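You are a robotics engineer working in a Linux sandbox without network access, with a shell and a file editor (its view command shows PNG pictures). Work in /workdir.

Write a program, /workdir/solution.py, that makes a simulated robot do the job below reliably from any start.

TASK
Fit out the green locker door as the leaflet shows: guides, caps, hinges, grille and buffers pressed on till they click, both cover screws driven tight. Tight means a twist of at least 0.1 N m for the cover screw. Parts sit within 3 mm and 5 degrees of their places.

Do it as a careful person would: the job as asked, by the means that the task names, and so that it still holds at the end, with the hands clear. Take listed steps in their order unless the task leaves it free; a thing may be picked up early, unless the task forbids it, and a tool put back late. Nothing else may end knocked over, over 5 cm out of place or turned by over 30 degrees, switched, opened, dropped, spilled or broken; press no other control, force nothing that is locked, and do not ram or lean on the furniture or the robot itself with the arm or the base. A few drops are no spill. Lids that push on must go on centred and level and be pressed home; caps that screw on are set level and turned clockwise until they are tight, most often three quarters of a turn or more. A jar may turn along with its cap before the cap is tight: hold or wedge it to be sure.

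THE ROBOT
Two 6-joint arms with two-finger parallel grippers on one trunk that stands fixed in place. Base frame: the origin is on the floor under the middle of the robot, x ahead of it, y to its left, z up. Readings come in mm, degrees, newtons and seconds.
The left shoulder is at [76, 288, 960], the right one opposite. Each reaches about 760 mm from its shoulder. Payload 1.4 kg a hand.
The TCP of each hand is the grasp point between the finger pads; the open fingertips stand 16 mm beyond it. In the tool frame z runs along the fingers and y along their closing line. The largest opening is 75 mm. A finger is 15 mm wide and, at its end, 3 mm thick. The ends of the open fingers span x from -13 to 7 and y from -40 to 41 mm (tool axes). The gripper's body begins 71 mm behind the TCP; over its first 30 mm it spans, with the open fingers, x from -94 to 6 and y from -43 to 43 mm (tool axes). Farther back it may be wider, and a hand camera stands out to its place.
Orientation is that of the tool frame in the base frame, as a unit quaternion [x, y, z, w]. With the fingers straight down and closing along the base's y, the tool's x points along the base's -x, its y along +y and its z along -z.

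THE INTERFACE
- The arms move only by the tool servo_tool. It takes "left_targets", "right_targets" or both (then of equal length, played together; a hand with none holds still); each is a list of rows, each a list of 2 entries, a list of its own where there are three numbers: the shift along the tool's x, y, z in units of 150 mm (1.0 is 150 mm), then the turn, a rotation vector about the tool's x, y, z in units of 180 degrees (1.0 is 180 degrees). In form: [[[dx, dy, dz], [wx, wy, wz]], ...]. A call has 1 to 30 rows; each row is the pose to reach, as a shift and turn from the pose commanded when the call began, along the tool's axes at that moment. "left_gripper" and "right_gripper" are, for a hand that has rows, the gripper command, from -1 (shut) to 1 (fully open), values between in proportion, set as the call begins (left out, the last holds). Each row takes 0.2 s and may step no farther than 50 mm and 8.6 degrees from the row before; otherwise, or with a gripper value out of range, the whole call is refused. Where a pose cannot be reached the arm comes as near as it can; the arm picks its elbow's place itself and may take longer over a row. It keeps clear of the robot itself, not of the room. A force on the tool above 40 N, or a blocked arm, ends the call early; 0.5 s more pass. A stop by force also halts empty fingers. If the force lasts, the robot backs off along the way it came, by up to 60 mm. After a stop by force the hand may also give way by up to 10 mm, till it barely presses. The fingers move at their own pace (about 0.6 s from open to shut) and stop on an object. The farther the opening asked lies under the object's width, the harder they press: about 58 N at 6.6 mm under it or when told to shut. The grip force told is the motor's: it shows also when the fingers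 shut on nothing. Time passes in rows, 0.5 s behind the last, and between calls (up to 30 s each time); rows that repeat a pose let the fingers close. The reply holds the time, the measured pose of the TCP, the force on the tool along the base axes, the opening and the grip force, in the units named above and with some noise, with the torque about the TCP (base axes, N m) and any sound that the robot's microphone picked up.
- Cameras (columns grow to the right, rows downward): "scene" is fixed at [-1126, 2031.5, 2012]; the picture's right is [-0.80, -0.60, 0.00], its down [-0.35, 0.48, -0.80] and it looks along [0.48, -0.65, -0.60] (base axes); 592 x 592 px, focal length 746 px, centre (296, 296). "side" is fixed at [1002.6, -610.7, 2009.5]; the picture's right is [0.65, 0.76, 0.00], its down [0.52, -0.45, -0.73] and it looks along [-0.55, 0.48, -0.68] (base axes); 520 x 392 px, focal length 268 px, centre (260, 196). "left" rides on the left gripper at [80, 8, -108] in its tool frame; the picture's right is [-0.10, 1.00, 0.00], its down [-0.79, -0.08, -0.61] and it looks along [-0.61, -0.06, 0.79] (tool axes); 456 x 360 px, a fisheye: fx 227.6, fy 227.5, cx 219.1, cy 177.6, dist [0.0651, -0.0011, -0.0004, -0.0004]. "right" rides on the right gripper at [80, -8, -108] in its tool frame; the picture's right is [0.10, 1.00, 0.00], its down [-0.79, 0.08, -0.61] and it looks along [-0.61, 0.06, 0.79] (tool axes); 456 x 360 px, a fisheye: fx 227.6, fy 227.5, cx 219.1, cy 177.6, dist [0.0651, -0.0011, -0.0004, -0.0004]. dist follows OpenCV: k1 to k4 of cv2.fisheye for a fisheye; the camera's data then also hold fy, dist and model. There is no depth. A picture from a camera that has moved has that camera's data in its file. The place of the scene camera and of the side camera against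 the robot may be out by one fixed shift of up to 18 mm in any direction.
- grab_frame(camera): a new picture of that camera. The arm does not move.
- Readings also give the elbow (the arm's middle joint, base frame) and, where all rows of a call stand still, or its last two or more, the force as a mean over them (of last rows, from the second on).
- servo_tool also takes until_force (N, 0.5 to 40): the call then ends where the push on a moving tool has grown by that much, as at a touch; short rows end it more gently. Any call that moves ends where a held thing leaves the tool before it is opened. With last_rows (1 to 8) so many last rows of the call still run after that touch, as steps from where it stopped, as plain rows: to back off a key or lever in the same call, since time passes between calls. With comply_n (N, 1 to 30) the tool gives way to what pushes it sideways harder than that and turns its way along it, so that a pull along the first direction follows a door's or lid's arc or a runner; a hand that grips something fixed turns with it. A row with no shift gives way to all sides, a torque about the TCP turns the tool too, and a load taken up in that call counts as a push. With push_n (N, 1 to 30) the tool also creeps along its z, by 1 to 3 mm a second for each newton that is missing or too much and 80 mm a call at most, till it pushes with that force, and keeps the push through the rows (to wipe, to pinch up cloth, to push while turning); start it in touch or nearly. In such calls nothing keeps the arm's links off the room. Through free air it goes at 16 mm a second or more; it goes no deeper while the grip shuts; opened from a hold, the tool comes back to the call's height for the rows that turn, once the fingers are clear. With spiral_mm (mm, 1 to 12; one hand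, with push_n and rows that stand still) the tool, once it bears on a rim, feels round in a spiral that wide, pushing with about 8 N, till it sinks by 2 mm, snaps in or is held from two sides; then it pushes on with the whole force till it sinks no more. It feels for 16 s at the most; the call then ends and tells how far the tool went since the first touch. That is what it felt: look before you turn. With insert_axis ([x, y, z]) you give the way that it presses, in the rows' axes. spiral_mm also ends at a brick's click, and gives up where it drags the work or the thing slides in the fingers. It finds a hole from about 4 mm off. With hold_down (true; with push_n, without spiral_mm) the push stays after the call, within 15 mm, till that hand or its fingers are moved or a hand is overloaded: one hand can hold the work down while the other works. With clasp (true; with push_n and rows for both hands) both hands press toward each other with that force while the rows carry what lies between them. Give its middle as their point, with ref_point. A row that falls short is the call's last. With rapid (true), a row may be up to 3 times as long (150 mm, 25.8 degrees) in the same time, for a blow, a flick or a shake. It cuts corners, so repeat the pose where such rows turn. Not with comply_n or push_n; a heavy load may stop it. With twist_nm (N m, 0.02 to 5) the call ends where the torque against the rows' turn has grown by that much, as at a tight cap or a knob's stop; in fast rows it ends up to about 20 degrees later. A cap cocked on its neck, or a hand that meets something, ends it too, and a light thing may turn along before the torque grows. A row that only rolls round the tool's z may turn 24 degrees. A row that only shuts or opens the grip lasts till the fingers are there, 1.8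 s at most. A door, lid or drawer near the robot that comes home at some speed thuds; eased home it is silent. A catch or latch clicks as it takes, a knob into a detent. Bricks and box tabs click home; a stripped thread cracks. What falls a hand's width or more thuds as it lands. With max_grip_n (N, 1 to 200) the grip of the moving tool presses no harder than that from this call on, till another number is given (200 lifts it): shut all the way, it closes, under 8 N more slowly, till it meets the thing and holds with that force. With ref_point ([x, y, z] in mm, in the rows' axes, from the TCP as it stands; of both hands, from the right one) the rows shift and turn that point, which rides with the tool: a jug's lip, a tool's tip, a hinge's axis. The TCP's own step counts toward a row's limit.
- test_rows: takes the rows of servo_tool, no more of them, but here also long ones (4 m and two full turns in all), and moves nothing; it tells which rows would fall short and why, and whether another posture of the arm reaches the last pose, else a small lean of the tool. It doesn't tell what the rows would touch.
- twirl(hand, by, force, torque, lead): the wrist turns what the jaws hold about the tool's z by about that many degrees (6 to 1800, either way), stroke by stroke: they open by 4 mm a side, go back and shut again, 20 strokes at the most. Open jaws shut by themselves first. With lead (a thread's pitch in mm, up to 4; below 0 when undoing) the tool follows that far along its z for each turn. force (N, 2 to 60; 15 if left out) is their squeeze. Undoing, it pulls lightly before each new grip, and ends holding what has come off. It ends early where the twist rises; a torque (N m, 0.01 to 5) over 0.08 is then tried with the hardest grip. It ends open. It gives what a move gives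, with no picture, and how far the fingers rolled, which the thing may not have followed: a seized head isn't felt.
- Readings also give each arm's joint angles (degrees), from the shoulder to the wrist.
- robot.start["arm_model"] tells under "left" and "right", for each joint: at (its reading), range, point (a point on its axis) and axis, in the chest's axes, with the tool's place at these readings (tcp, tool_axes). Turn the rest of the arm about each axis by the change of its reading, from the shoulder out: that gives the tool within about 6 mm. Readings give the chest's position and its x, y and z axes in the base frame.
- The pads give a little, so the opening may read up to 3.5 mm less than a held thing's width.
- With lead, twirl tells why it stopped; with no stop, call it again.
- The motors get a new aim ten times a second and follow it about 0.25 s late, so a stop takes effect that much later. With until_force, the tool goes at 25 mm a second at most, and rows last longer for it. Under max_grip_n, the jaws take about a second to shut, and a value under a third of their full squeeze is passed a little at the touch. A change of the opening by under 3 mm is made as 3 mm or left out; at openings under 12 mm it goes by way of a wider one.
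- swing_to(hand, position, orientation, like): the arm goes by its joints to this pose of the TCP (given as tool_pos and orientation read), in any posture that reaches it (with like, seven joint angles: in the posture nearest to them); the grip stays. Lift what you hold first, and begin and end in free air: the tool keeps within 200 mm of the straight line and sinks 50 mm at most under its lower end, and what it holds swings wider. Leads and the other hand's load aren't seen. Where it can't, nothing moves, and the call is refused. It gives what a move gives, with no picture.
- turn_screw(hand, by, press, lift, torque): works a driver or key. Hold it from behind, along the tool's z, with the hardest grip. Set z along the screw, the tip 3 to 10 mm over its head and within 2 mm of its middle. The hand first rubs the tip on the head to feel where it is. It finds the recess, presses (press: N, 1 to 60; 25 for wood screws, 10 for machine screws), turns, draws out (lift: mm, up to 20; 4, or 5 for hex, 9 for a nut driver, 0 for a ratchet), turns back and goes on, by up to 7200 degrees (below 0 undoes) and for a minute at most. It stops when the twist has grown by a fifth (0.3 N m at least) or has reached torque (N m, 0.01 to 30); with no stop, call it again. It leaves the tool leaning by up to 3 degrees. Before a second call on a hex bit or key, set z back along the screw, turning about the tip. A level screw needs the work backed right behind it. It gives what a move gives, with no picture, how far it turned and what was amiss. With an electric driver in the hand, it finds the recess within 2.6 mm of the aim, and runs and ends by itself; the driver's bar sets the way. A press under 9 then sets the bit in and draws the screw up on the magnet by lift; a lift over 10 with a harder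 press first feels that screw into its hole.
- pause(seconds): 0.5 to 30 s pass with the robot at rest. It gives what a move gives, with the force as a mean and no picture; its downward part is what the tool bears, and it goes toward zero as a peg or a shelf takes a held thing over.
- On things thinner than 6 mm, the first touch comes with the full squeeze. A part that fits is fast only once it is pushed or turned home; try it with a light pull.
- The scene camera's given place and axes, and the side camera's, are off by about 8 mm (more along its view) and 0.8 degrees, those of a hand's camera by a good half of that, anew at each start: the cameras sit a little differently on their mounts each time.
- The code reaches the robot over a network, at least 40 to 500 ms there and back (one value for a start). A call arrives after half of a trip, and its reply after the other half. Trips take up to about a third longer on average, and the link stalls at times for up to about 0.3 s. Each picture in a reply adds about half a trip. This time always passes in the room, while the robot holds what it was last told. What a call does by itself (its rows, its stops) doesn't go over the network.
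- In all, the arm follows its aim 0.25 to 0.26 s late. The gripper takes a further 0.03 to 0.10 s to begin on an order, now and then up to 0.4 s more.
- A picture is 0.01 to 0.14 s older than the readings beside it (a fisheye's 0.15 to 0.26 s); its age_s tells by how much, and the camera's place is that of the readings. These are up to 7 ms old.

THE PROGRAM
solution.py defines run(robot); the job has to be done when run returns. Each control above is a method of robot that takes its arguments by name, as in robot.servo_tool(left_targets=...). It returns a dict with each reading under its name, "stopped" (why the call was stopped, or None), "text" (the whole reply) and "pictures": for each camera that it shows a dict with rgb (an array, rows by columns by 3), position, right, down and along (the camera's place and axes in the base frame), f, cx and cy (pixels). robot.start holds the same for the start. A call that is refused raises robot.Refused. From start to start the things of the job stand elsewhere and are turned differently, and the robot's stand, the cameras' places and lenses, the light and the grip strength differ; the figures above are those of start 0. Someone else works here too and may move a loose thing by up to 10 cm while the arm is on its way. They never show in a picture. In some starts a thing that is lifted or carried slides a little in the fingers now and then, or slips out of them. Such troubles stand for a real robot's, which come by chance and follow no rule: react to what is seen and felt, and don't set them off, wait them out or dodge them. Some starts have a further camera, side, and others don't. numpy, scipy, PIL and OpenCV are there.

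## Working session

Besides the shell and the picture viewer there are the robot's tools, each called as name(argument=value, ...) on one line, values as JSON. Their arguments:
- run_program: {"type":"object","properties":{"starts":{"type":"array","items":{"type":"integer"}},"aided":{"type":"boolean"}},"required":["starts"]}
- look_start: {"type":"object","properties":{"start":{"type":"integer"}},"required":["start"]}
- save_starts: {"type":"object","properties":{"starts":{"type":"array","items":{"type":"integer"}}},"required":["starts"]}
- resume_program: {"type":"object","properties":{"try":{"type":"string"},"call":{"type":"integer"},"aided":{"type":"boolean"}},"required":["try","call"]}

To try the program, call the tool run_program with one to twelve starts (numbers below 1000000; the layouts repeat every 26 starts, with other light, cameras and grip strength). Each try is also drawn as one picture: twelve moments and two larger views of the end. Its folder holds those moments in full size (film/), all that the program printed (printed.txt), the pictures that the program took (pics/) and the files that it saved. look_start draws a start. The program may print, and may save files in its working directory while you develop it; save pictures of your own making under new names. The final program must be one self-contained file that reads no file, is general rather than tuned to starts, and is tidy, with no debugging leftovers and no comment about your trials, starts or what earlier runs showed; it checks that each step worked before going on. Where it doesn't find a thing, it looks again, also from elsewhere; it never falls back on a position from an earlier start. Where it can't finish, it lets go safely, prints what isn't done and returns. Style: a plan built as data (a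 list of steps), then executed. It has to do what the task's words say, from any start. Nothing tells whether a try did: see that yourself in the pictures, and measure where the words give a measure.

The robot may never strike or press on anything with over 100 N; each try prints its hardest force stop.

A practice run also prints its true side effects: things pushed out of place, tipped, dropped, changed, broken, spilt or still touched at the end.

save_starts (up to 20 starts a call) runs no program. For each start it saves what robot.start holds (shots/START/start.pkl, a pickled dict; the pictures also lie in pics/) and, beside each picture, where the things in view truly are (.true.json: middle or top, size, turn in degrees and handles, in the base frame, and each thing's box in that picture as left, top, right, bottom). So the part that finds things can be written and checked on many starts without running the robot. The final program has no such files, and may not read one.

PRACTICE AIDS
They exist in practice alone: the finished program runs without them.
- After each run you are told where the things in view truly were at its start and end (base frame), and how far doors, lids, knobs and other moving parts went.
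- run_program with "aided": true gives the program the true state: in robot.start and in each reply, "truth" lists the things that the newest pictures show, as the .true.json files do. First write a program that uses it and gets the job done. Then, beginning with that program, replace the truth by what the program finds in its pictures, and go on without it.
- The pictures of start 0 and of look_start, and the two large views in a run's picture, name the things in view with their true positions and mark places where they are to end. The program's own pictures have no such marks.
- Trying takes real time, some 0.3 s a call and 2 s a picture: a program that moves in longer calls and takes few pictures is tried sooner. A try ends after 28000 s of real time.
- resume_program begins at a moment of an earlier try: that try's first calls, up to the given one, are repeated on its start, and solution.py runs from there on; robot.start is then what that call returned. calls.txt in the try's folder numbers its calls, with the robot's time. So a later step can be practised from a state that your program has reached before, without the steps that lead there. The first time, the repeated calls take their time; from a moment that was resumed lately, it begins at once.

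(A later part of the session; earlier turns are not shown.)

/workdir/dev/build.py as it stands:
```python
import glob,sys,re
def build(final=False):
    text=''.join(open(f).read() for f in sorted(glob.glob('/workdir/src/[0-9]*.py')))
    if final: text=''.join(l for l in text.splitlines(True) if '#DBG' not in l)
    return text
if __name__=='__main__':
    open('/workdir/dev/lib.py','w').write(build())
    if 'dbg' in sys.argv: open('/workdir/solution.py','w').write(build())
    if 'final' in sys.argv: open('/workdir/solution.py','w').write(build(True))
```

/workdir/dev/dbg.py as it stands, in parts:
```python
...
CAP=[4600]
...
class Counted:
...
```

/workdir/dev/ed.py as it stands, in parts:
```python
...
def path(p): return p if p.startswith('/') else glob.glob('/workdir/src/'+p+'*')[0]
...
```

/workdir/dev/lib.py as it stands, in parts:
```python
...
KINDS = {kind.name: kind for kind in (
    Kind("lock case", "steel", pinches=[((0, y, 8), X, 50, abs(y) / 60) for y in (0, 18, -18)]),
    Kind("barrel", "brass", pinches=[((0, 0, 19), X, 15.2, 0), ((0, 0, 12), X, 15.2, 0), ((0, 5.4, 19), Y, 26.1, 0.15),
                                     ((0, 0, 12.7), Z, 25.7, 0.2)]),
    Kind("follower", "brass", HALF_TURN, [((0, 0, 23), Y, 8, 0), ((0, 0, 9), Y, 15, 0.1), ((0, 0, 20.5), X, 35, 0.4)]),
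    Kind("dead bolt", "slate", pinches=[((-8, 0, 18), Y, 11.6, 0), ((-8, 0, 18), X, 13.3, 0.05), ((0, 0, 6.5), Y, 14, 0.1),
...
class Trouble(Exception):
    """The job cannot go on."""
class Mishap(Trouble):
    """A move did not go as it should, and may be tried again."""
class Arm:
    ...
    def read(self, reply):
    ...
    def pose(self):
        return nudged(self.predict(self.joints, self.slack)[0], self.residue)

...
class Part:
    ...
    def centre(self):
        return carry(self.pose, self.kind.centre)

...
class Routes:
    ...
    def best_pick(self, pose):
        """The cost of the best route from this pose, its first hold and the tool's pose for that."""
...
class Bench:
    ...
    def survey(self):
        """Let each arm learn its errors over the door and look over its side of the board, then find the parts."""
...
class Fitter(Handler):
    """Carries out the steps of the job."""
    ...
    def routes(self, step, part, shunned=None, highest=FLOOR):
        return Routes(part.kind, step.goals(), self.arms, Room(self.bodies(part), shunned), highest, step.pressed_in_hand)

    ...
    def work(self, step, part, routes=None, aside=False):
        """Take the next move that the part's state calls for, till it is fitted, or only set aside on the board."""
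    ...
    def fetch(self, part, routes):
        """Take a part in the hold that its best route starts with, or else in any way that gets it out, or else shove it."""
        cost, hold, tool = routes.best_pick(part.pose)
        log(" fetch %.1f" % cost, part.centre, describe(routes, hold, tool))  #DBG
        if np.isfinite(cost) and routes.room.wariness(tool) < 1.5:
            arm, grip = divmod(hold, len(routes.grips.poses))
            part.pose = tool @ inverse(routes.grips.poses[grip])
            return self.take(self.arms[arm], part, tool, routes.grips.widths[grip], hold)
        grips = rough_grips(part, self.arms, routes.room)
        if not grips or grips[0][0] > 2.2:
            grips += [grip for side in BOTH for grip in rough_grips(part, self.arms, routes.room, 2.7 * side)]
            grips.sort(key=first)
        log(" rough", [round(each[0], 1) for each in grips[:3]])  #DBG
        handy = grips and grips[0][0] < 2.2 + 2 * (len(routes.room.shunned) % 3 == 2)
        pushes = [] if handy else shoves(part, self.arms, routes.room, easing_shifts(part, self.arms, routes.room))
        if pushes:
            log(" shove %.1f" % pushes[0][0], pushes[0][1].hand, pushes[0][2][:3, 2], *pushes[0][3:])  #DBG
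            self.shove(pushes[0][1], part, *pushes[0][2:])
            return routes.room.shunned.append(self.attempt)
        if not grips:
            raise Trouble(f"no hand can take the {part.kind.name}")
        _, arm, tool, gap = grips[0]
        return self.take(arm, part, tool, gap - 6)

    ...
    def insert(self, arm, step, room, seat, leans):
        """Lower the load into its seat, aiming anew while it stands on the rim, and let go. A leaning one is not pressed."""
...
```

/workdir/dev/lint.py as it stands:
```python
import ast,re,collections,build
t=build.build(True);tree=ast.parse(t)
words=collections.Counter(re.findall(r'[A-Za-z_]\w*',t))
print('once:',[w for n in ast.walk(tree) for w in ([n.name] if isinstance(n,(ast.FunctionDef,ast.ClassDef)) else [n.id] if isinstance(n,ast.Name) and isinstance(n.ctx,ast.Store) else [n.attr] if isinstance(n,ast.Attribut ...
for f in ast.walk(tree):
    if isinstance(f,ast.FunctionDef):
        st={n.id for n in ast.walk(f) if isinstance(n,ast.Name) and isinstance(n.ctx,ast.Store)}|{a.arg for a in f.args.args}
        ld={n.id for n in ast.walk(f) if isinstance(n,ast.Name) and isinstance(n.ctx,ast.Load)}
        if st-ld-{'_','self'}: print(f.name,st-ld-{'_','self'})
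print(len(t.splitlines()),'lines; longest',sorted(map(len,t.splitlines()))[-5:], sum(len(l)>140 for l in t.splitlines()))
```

```bash
cd /workdir; timeout 40 python - <<'E'
import cv2,numpy as np
fs='639_right 651_right 655_right 657_right 659_right 673_right 685_left 701_left 712_left 767_left 771_left 774_right 776_right 778_right 781_right 785_right'.split()
ims=[]
for f in fs:
    im=cv2.resize(cv2.imread(f'runs/057_start284/pics/{f}.png'),(456,360));cv2.putText(im,f,(5,18),0,.6,(0,255,255),2);ims.append(im)
cv2.imwrite('v/b.png',np.vstack([np.hstack(ims[i:i+4]) for i in range(0,16,4)]))
E
```

```text
(no output)
```

View /workdir/v/b.png

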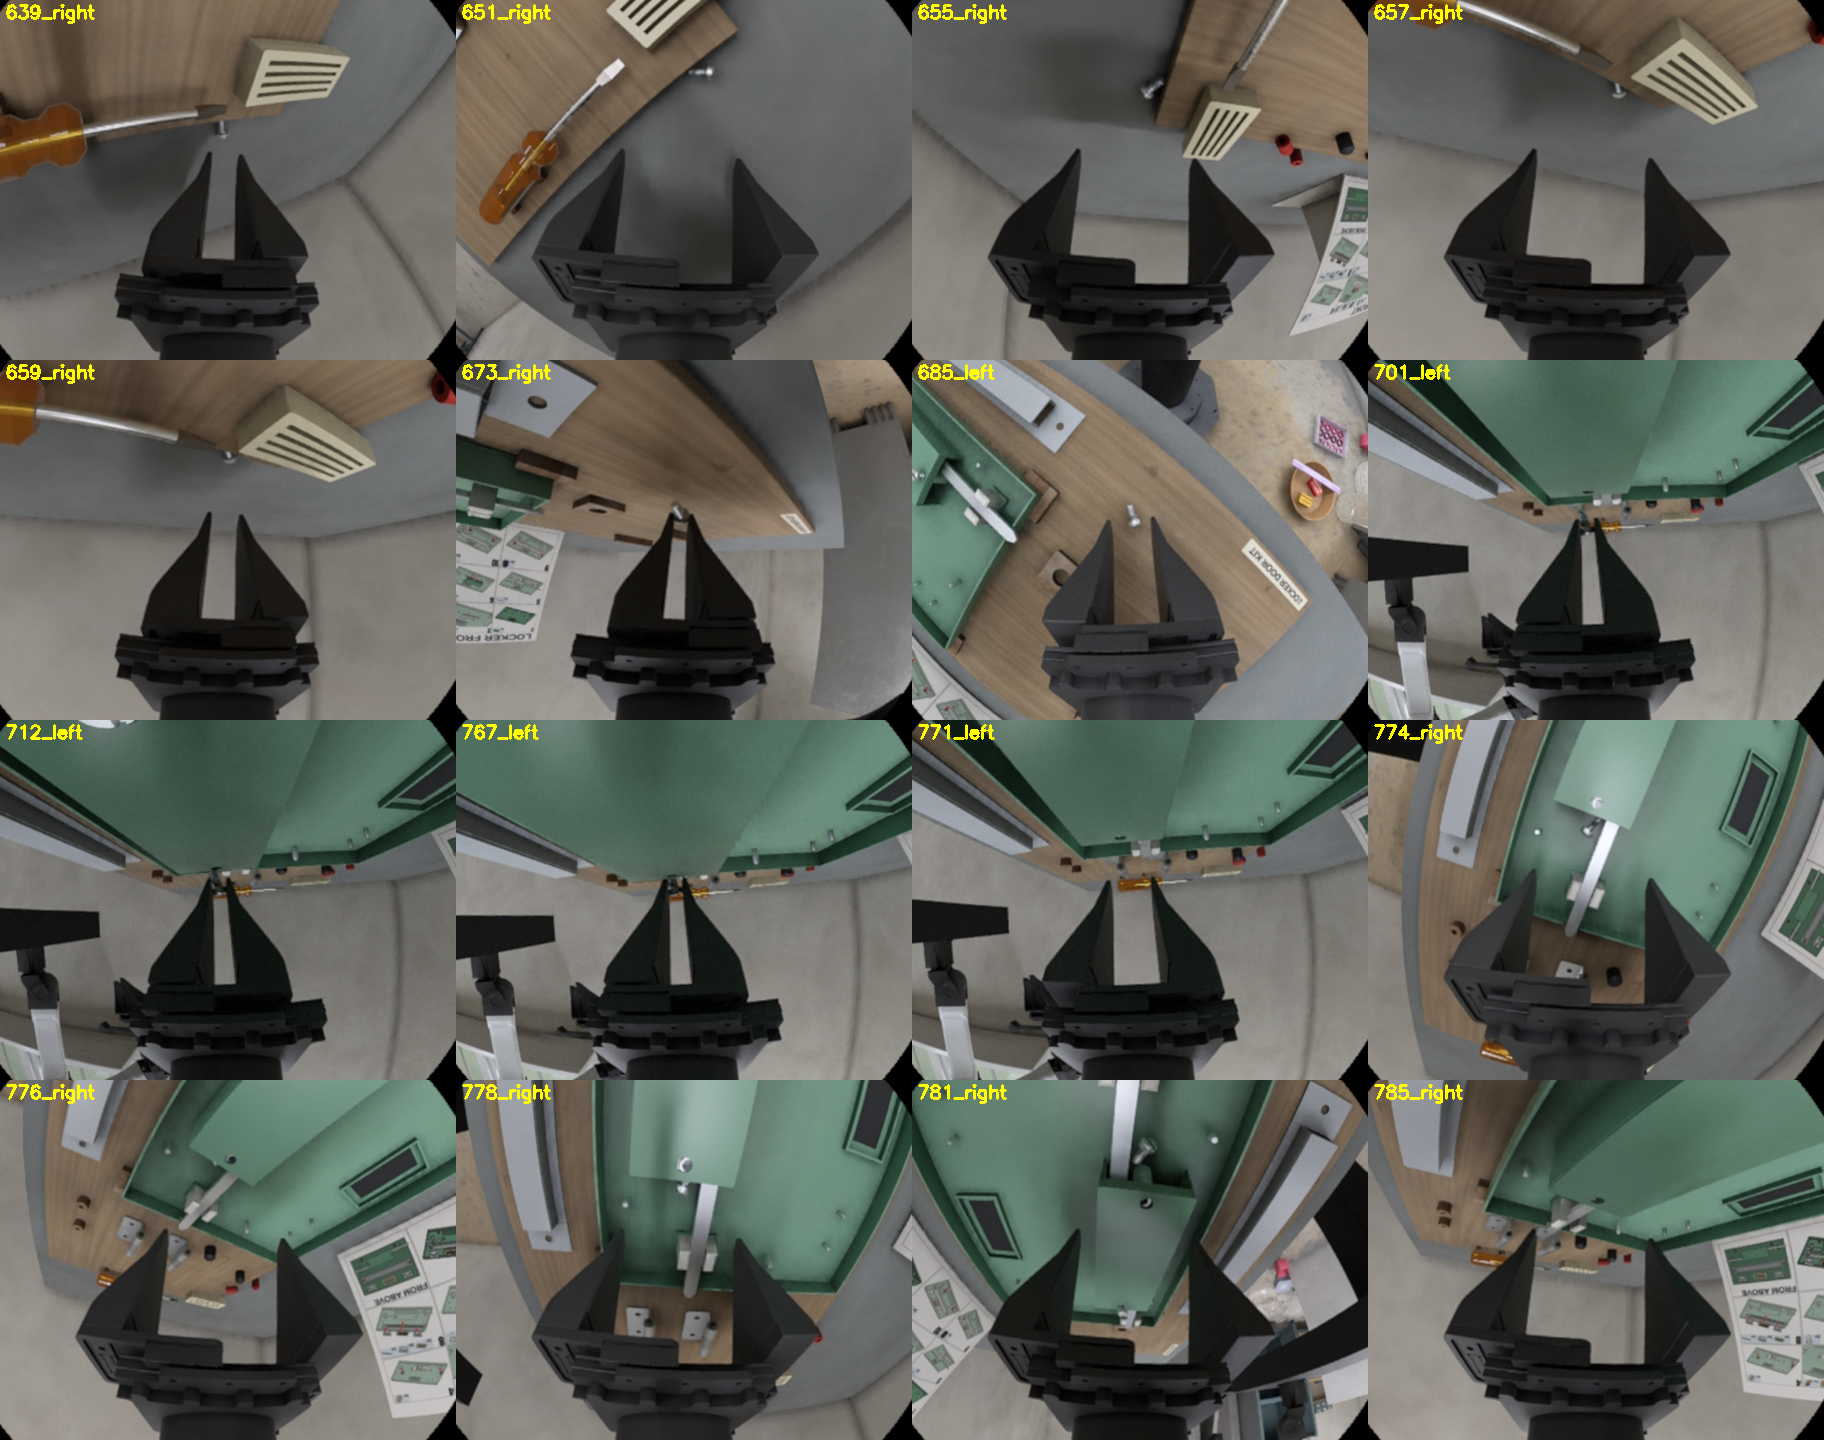

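```bash
cd /workdir; python - <<'E'
p='src/76_fitting.py';t=open(p).read()
old='''        if not grips:
            raise Trouble(f"no hand can take the {part.kind.name}")
'''
new='''        if not grips and not part.seen_close:
            part.sure = False
            raise Mishap(f"the {part.kind.name} seems out of reach and needs a closer look")
'''+old
assert t.count(old)==1
open(p,'w').write(t.replace(old,new))
E
cd dev; python build.py; cat > ../solution.py <<'E'
import sys; sys.path.insert(0,'/workdir/dev')
import lib,dbg,numpy as np
def run(robot):
    R=dbg.Counted(robot);f=lib.Fitter(R);f.survey()
    step=[s for s in lib.PLAN if s.name=='push cap'][-1]
    caps=[p for p in f.parts if p.kind.name=='push cap']
    for p in caps: print('cap',p.centre.round(1),p.pose[:3,2].round(2),p.sure,p.seen_close,f.routes(step,p).best_pick(p.pose)[0],f.arms[0].base[:3,3].round())
    dbg.CAP[0]=330
    try: f.work(step,max(caps,key=lambda p:p.centre[0]),aside=True);print('set aside')
    except BaseException as e: print('FAILED',repr(e))
    for p in f.parts:
        if p.kind.name=='push cap': print('cap',p.centre.round(1),p.pose[:3,2].round(2),p.sure,p.seen_close)
E
grep -n "class Counted" -A16 dbg.py; grep -n "def back_off" -A14 lib.py
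```

```text
30:class Counted:
31-    def __init__(s,robot,n=0): s.r=robot;s.n=n;s.start=robot.start;s.Refused=robot.Refused;s.truth={}
32-    def __getattr__(s,k):
33-        f=getattr(s.r,k)
34-        def g(**kw):
35-            r=f(**kw);s.n+=1
36-            if r.get('time_s',0)>CAP[0]: CAP[0]+=200;raise Overtime()
37-            return r
38-        return g
39-def kind_named(n):
40-    import lib;return lib.KINDS[n]
41-def save(f,name,k):
42-    import pickle,copyreg,lib
43-    copyreg.pickle(lib.Kind,lambda k:(kind_named,(k.name,)))
44-    R=f.robot;T=[a.lens.tables for a in f.arms];f.robot=None
45-    for a in f.arms: a.robot=None;a.lens.tables={}
46-    pickle.dump((f,k,R.n),open(name,'wb'));f.robot=R
2522:    def back_off(self):
2523-        """After a mishap, note what has been lost and rise from whatever was touched."""
2524-        for arm in self.arms:
2525-            with contextlib.suppress(Mishap):
2526-                if not arm.parked:
2527-                    if arm.load:
2528-                        arm.wait(3)
2529-                        self.check_grip(arm)
2530-                    if arm.load and arm.clicked:
2531-                        self.release(arm)
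2532-                    arm.rise(offset(self.overhead(arm, Room(self.bodies()), arm.pose, arm.gap), arm.pose)[:3])
2533-
2534-    def persist(self, action, *arguments):
2535-        """Do something, and begin it again after a mishap."""
2536-        for _ in range(3):
```

run_program(starts=[306], aided=true)

```text
start 306: the program ran to its end; ended at 297 s after 137 calls; force stops 0; side effects: none; picture: runs/058_start306/film.png
truly, at the start (base frame, mm): lock case middle [395.0, 275.0, 757.0], turned -90.0 degrees; latch follower middle [366.0, 372.0, 766.0], turned 57.0 degrees; profile barrel middle [318.0, 296.0, 747.0], turned 72.0 degrees; dead bolt middle [601.0, 296.0, 764.0], turned 84.0 degrees; flat latch rod middle [540.0, 375.0, 766.0], turned 0.0 degrees; flat latch rod middle [540.0, 425.0, 766.0], turned 0.0 degrees; green lock cover middle [440.0, -305.0, 768.0], turned 0.0 degrees; door stiffener middle [373.0, 30.0, 760.0], turned -90.0 degrees; rod guide middle [490.0, 329.0, 760.0], turned -60.0 degrees; push cap middle [669.0, -172.0, 761.0], turned 174.0 degrees; clip-on hinge middle [377.0, -166.0, 765.0], turned 25.0 degrees; cover screw middle [389.0, -225.0, 756.0], turned -52.0 degrees; rod guide middle [529.0, 230.0, 760.0], turned -70.0 degrees; push cap middle [730.0, -270.0, 748.0], turned -80.0 degrees; door buffer middle [555.0, -223.0, 759.0], turned -46.0 degrees; clip-on hinge middle [515.0, -215.0, 765.0], turned -90.0 degrees
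truly, at the end (base frame, mm): lock case middle [395.0, 275.0, 757.0], turned -90.0 degrees; latch follower middle [366.0, 372.0, 766.0], turned 57.0 degrees; profile barrel middle [318.0, 296.0, 747.0], turned 72.0 degrees; flat latch rod middle [540.0, 375.0, 766.0], turned 0.0 degrees; flat latch rod middle [540.0, 425.0, 766.0], turned 0.0 degrees; green lock cover middle [440.0, -305.0, 768.0], turned 0.0 degrees; door stiffener middle [373.0, 30.0, 760.0], turned -90.0 degrees; rod guide middle [490.0, 329.0, 760.0], turned -60.0 degrees; push cap middle [669.0, -172.0, 761.0], turned 174.0 degrees; door buffer middle [697.0, -72.0, 747.0], turned 14.0 degrees; clip-on hinge middle [377.0, -166.0, 765.0], turned 25.0 degrees; cover screw middle [389.0, -225.0, 756.0], turned -52.0 degrees; rod guide middle [529.0, 230.0, 760.0], turned -70.0 degrees; push cap middle [363.0, -372.0, 761.0], turned -85.0 degrees; door buffer middle [555.0, -223.0, 759.0], turned -46.0 degrees; clip-on hinge middle [515.0, -215.0, 765.0], turned -90.0 degrees
cap [ 195.1 -299.6   -4.1] [-1.  -0.2 -0. ] True False inf [-528.   19. -753.]
cap [ 134.  -202.     9.6] [ 0. -0.  1.] True False 2.559164003494174 [-528.   19. -753.]
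set aside
cap [ 134.  -202.     9.6] [ 0. -0.  1.] True False
cap [-172.4 -399.4    8.8] [0. 0. 1.] True True
```

```bash
cd /workdir; cp final_057.py solution.py; tail -30 runs/058_start306/trace.txt | cut -c1-170
```

```text
 267.4 r 1 {} [ 173.  -351.5   13.3] F [-0.3 -0.1  4.5] Mz -0.05 gap 23.2 0.0  
 268.2 r 1 {} [ 171.8 -351.4   10.1] F [-1.1  0.3  2.7] Mz -0.06 gap 23.2 0.0  
 269.0 r 1 {} [ 172.  -350.5    9.6] F [-1.4  0.1  2.9] Mz -0.06 gap 23.2 0.1  
 269.8 r 1 {} [ 173.  -350.5    7.4] F [-14.6   0.1   3.1] Mz -0.03 gap 23.2 0.2  
 270.5 r 1 {} [ 173.4 -350.4    7.3] F [-14.6   0.1   4.8] Mz -0.07 gap 23.2 0.0  
   eased [ 0.4 -0.1  0.2 -0.  -0.2  0. ] 
 271.9 r 4 {'push_n': 1.5} [ 173.7 -350.5    6.1] F [-15.6   1.1   7.4] Mz -0.08 gap 23.2 0.2  
 273.5 r 4 {'gripper': -1.0} [ 175.2 -349.8    5.9] F [-14.2  -0.4   5.1] Mz 0.08 gap 14.7 60.1  
 275.4 r 6 {} [ 173.5 -350.    28.6] F [ 2.6  0.2 -4.9] Mz 0.0 gap 14.7 60.1  
 any place 1.9
   way 7 0
 281.9 r 24 {} [-157.3 -414.4   61.5] F [-5.4  2.2  0.4] Mz 0.04 gap 14.5 59.9  
 283.1 r 3 {} [-169.1 -409.1   34.8] F [-3.6  2.1  3.5] Mz -0.07 gap 14.5 60.2  
 284.4 r 4 {} [-169.3 -409.6   30.1] F [-1.   0.2  2.3] Mz 0.01 gap 14.5 59.6  
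   look [ 0.6  1.5  0.3  0.1 -0.2  0.1]
  inhand False 32/1.15/1.95 [-0.3  1.1  0.8  1.   0.1  0.1] 28/1.12/1.66 [-0.5  0.8 -2.3 -2.8  1.  -0.7]
   pic 4 call 126
  reachable 0 20.6 0.7 17.1
 286.4 r 4 {} [-169.6 -409.4   22.6] F [-0.6  0.2  2. ] Mz 0.0 gap 14.5 60.0  
 287.2 r 1 {} [-169.8 -409.5   21.3] F [-4.2  3.1  2.5] Mz 0.01 gap 14.5 60.2  
 287.9 r 1 {} [-169.5 -409.7   20.1] F [-4.3  3.6  3.1] Mz 0.06 gap 14.5 60.0  
 288.7 r 1 {} [-169.6 -409.7   19.6] F [-2.2  1.7  4.2] Mz 0.03 gap 14.5 59.9  
 289.5 r 1 {} [-169.7 -410.    18.7] F [-4.9  3.4  5.2] Mz 0.06 gap 14.5 59.7  
 290.3 r 1 {} [-169.7 -409.5   18.5] F [-3.8  2.4  7.4] Mz 0.03 gap 14.5 59.9  
 291.1 r 1 {} [-169.8 -409.1   18.5] F [ 4.  -4.3  5.7] Mz 0.02 gap 14.5 59.9  
 291.9 r 1 {} [-169.7 -409.    18.1] F [-5.2  1.7  7.5] Mz -0.02 gap 14.5 60.0  
   eased [-0.6  1.   1.2  1.   0.8 -0.3] 
 293.3 r 3 {'gripper': -0.16} [-171.2 -408.9   18.2] F [-5.4  1.3  7.5] Mz -0.09 gap 31.5 0.1  
 295.7 r 9 {} [-167.  -411.5   40.1] F [ 1.9 -1.  -4.3] Mz 0.06 gap 31.5 0.0  
 297.1 r 4 {} [-170.5 -409.5   45.6] F [-6.8  3.5  2.8] Mz -0.03 gap 31.5 0.1  
```

```bash
cd /workdir; grep -vE "^ *[0-9.]+ [lr] [0-9]+ " runs/058_start306/trace.txt | tail -60 | cut -c1-170; cd dev; python lint.py; python build.py final; cd ..; diff final_057.py solution.py; python -c "
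import solution;print(callable(solution.run))"; rm -rf __pycache__; cd dev; timeout 40 python endv.py 057
```

```text
      rough cover screw [213 134   0] 0.05
      rough cover screw [-207 -232    0] 0.67
    cover screw [-209. -245.   -7.] True 42/0.71/1.05 t79 42/0.71/1.05 t79 32/0.67/0.89 t100
      rough cover screw [ 174 -223    0] 0.07
      rough cover screw [210 116   0] 0.04
      rough cover screw [192 -64   0] 0.03
   way 4 0
   look [-0.2  0.   1.6  0.1  0.2  0.2]
      rough cover screw [-208.6 -244.8   -0. ] 0.74
    cover screw [-208. -245.   -7.] True 56/0.83/1.00 t79 56/0.83/1.00 t79 42/0.75/0.89 t98
found cover screw [-208. -245.   -7.] 56/0.83/1.00 True
 fetch inf [ 195.1 -299.6   -4.1] 
 rough [np.float64(1.9), np.float64(2.1), np.float64(2.3)]
   way 5 0
   look [ 0.8  0.3  1.   0.  -0.1  0. ]
  recheck True 52/1.10/2.08 [ 0.2  0.5  0.1  0.  -0.  -1.9] 39/0.99/1.30
   pic 1 call 72
   eased [0.2 0.1 0.9 0.1 0.1 0.1] 
  MISHAP the fingers missed the push cap
   way 1 0
   look [-0.9 -0.2 -0.7 -0.2  0.   0.2]
   way 1 0
   look [ 0.6 -0.1  1.4  0.  -0.3 -0. ]
   way 1 0
   look [ 0.4  0.7  0.2  0.1 -0.1  0.1]
  fallen (array([ 201., -304.,   -1.]), '1/-0.80/0.39', np.float64(0.02))
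      rough push cap [ 227.4 -312.     0. ] 0.70
    push cap [ 227. -312.   -4.] True 89/1.70/2.06 t90 91/1.70/2.06 t88 69/1.66/1.56 t86
found push cap [ 227. -312.   -4.] 89/1.70/2.06 True
 fetch inf [ 226.6 -311.6   -4.4] 
 rough []
 shove -0.7 right [ 0.9  0.  -0.5] [ -65.  -112.6    0. ] False
   way 1 0
   look [ 1.3  1.2  1.5 -0.  -0.2  0.2]
  recheck True 49/1.21/2.17 [ 1.1 -0.8  0.3 -0.  -0.   1.7]
   pic 2 call 89
   eased [-1.7  0.2 -2.   0.   0.3 -0.1] 
   way 1 0
   look [ 0.5  1.8  0.4  0.1 -0.   0.1]
   way 1 0
   look [-0.3 -0.  -0.5  0.   0.1 -0. ]
   way 1 0
   look [ 0.6  0.2  1.1 -0.  -0.2  0.1]
  fallen (array([ 165., -417.,   -3.]), '-37/-1.89/0.16', np.float64(-0.0))
      rough push cap [ 179.2 -352.6    0. ] 0.83
    push cap [ 181. -351.   -4.] True 104/1.64/1.82 t89 109/1.62/1.93 t87 88/1.61/1.48 t92
found push cap [ 181. -351.   -4.] 104/1.64/1.82 True
 fetch 4.9 [ 181.  -351.    -4.3] r p0 pad4 pitch44 sl15
   way 1 0
   look [ 0.   0.3 -0.1  0.   0.   0. ]
  recheck True 49/0.98/2.18 [ 0.7 -0.5  0.1  0.   0.   4.6]
   pic 3 call 113
   eased [ 0.4 -0.1  0.2 -0.  -0.2  0. ] 
 any place 1.9
   way 7 0
   look [ 0.6  1.5  0.3  0.1 -0.2  0.1]
  inhand False 32/1.15/1.95 [-0.3  1.1  0.8  1.   0.1  0.1] 28/1.12/1.66 [-0.5  0.8 -2.3 -2.8  1.  -0.7]
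   pic 4 call 126
  reachable 0 20.6 0.7 17.1
   eased [-0.6  1.   1.2  1.   0.8 -0.3] 
once: []
2982 lines; longest [131, 131, 131, 132, 132] 0
2641a2642,2644
>         if not grips and not part.seen_close:
>             part.sure = False
>             raise Mishap(f"the {part.kind.name} seems out of reach and needs a closer look")
True
```

View /workdir/v/a.png

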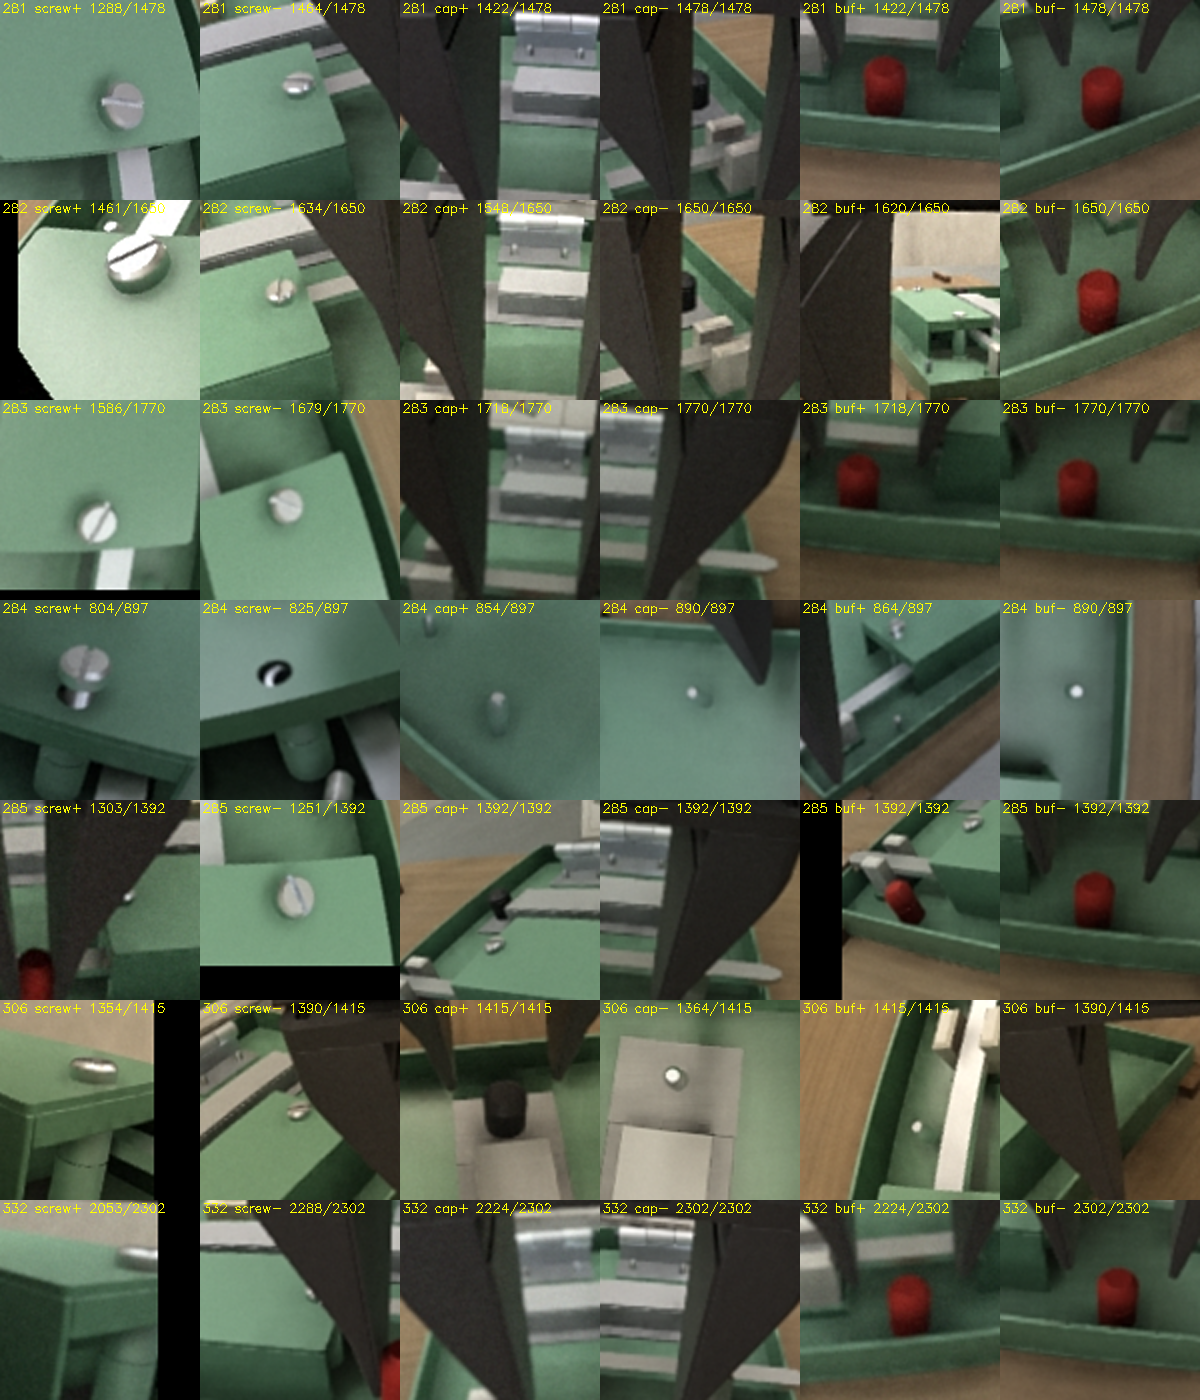

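```bash
cd /workdir; grep -n "self.fetch(" solution.py; timeout 40 python -B - <<'E'
import numpy as np,types,solution as s
s.rough_grips=lambda *a:[];s.shoves=lambda *a:[];s.easing_shifts=lambda *a:[]
N=types.SimpleNamespace
f=s.Fitter.__new__(s.Fitter);f.arms=[];calls=[]
part=N(kind=s.KINDS['push cap'],pose=np.eye(4),sure=True,seen_close=False,fitted=False)
routes=N(best_pick=lambda p:(np.inf,None,None),room=N(shunned=[]))
def search(name,lost): calls.append('search');lost.sure=lost.seen_close=True;return lost
f.search=search;f.back_off=lambda:calls.append('back_off')
try: f.work([x for x in s.PLAN if x.name=='push cap'][-1],part,routes)
except s.Trouble as e: print(calls,'->',e)
E
grep -cE "DBG|dbg|truth|import lib" solution.py; grep -nE "^(import|from) " solution.py; tail -22 solution.py
```

```text
2605:                    self.fetch(part, routes)
['back_off', 'search'] -> no hand can take the push cap
0
1:import contextlib
2:import copy
3:import functools
4:import itertools
5:from dataclasses import dataclass
6:from typing import NamedTuple
8:import cv2
9:import numpy as np
10:from scipy.linalg import block_diag
11:from scipy.ndimage import map_coordinates
12:from scipy.sparse.csgraph import connected_components
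13:from scipy.spatial import ConvexHull
14:from scipy.spatial.transform import Rotation
    Step("cover screw", (LOCK, -68, 25.6), action="drive"),
    Step("grille", (76, 0, 0), push=22, clicks=True, lean=40, framed=True),
    Step("hinge", (75.7, 108, 0), push=20, clicks=True),
    Step("hinge", (75.7, -108, 0), push=20, clicks=True),
    Step("stiffener", (22, 0, 0), lean=16),
    Step("push cap", (22, 141.8, 2), push=18, clicks=True),
    Step("push cap", (22, -141.8, 2), push=18, clicks=True),
    Step("buffer", (-92, 103, 0), push=18, clicks=True),
    Step("buffer", (-92, -103, 0), push=18, clicks=True),
]


def run(robot):
    fitter, left = Fitter(robot), list(PLAN)
    try:
        fitter.persist(fitter.survey)
        while left:
            fitter.persist(getattr(fitter, left[0].action), left[0])
            left.pop(0)
    except Exception as trouble:
        print(f"Stopped: {trouble}. Not done:", ", ".join(f"{step.action} {step.name}" for step in left))
    fitter.finish()
```

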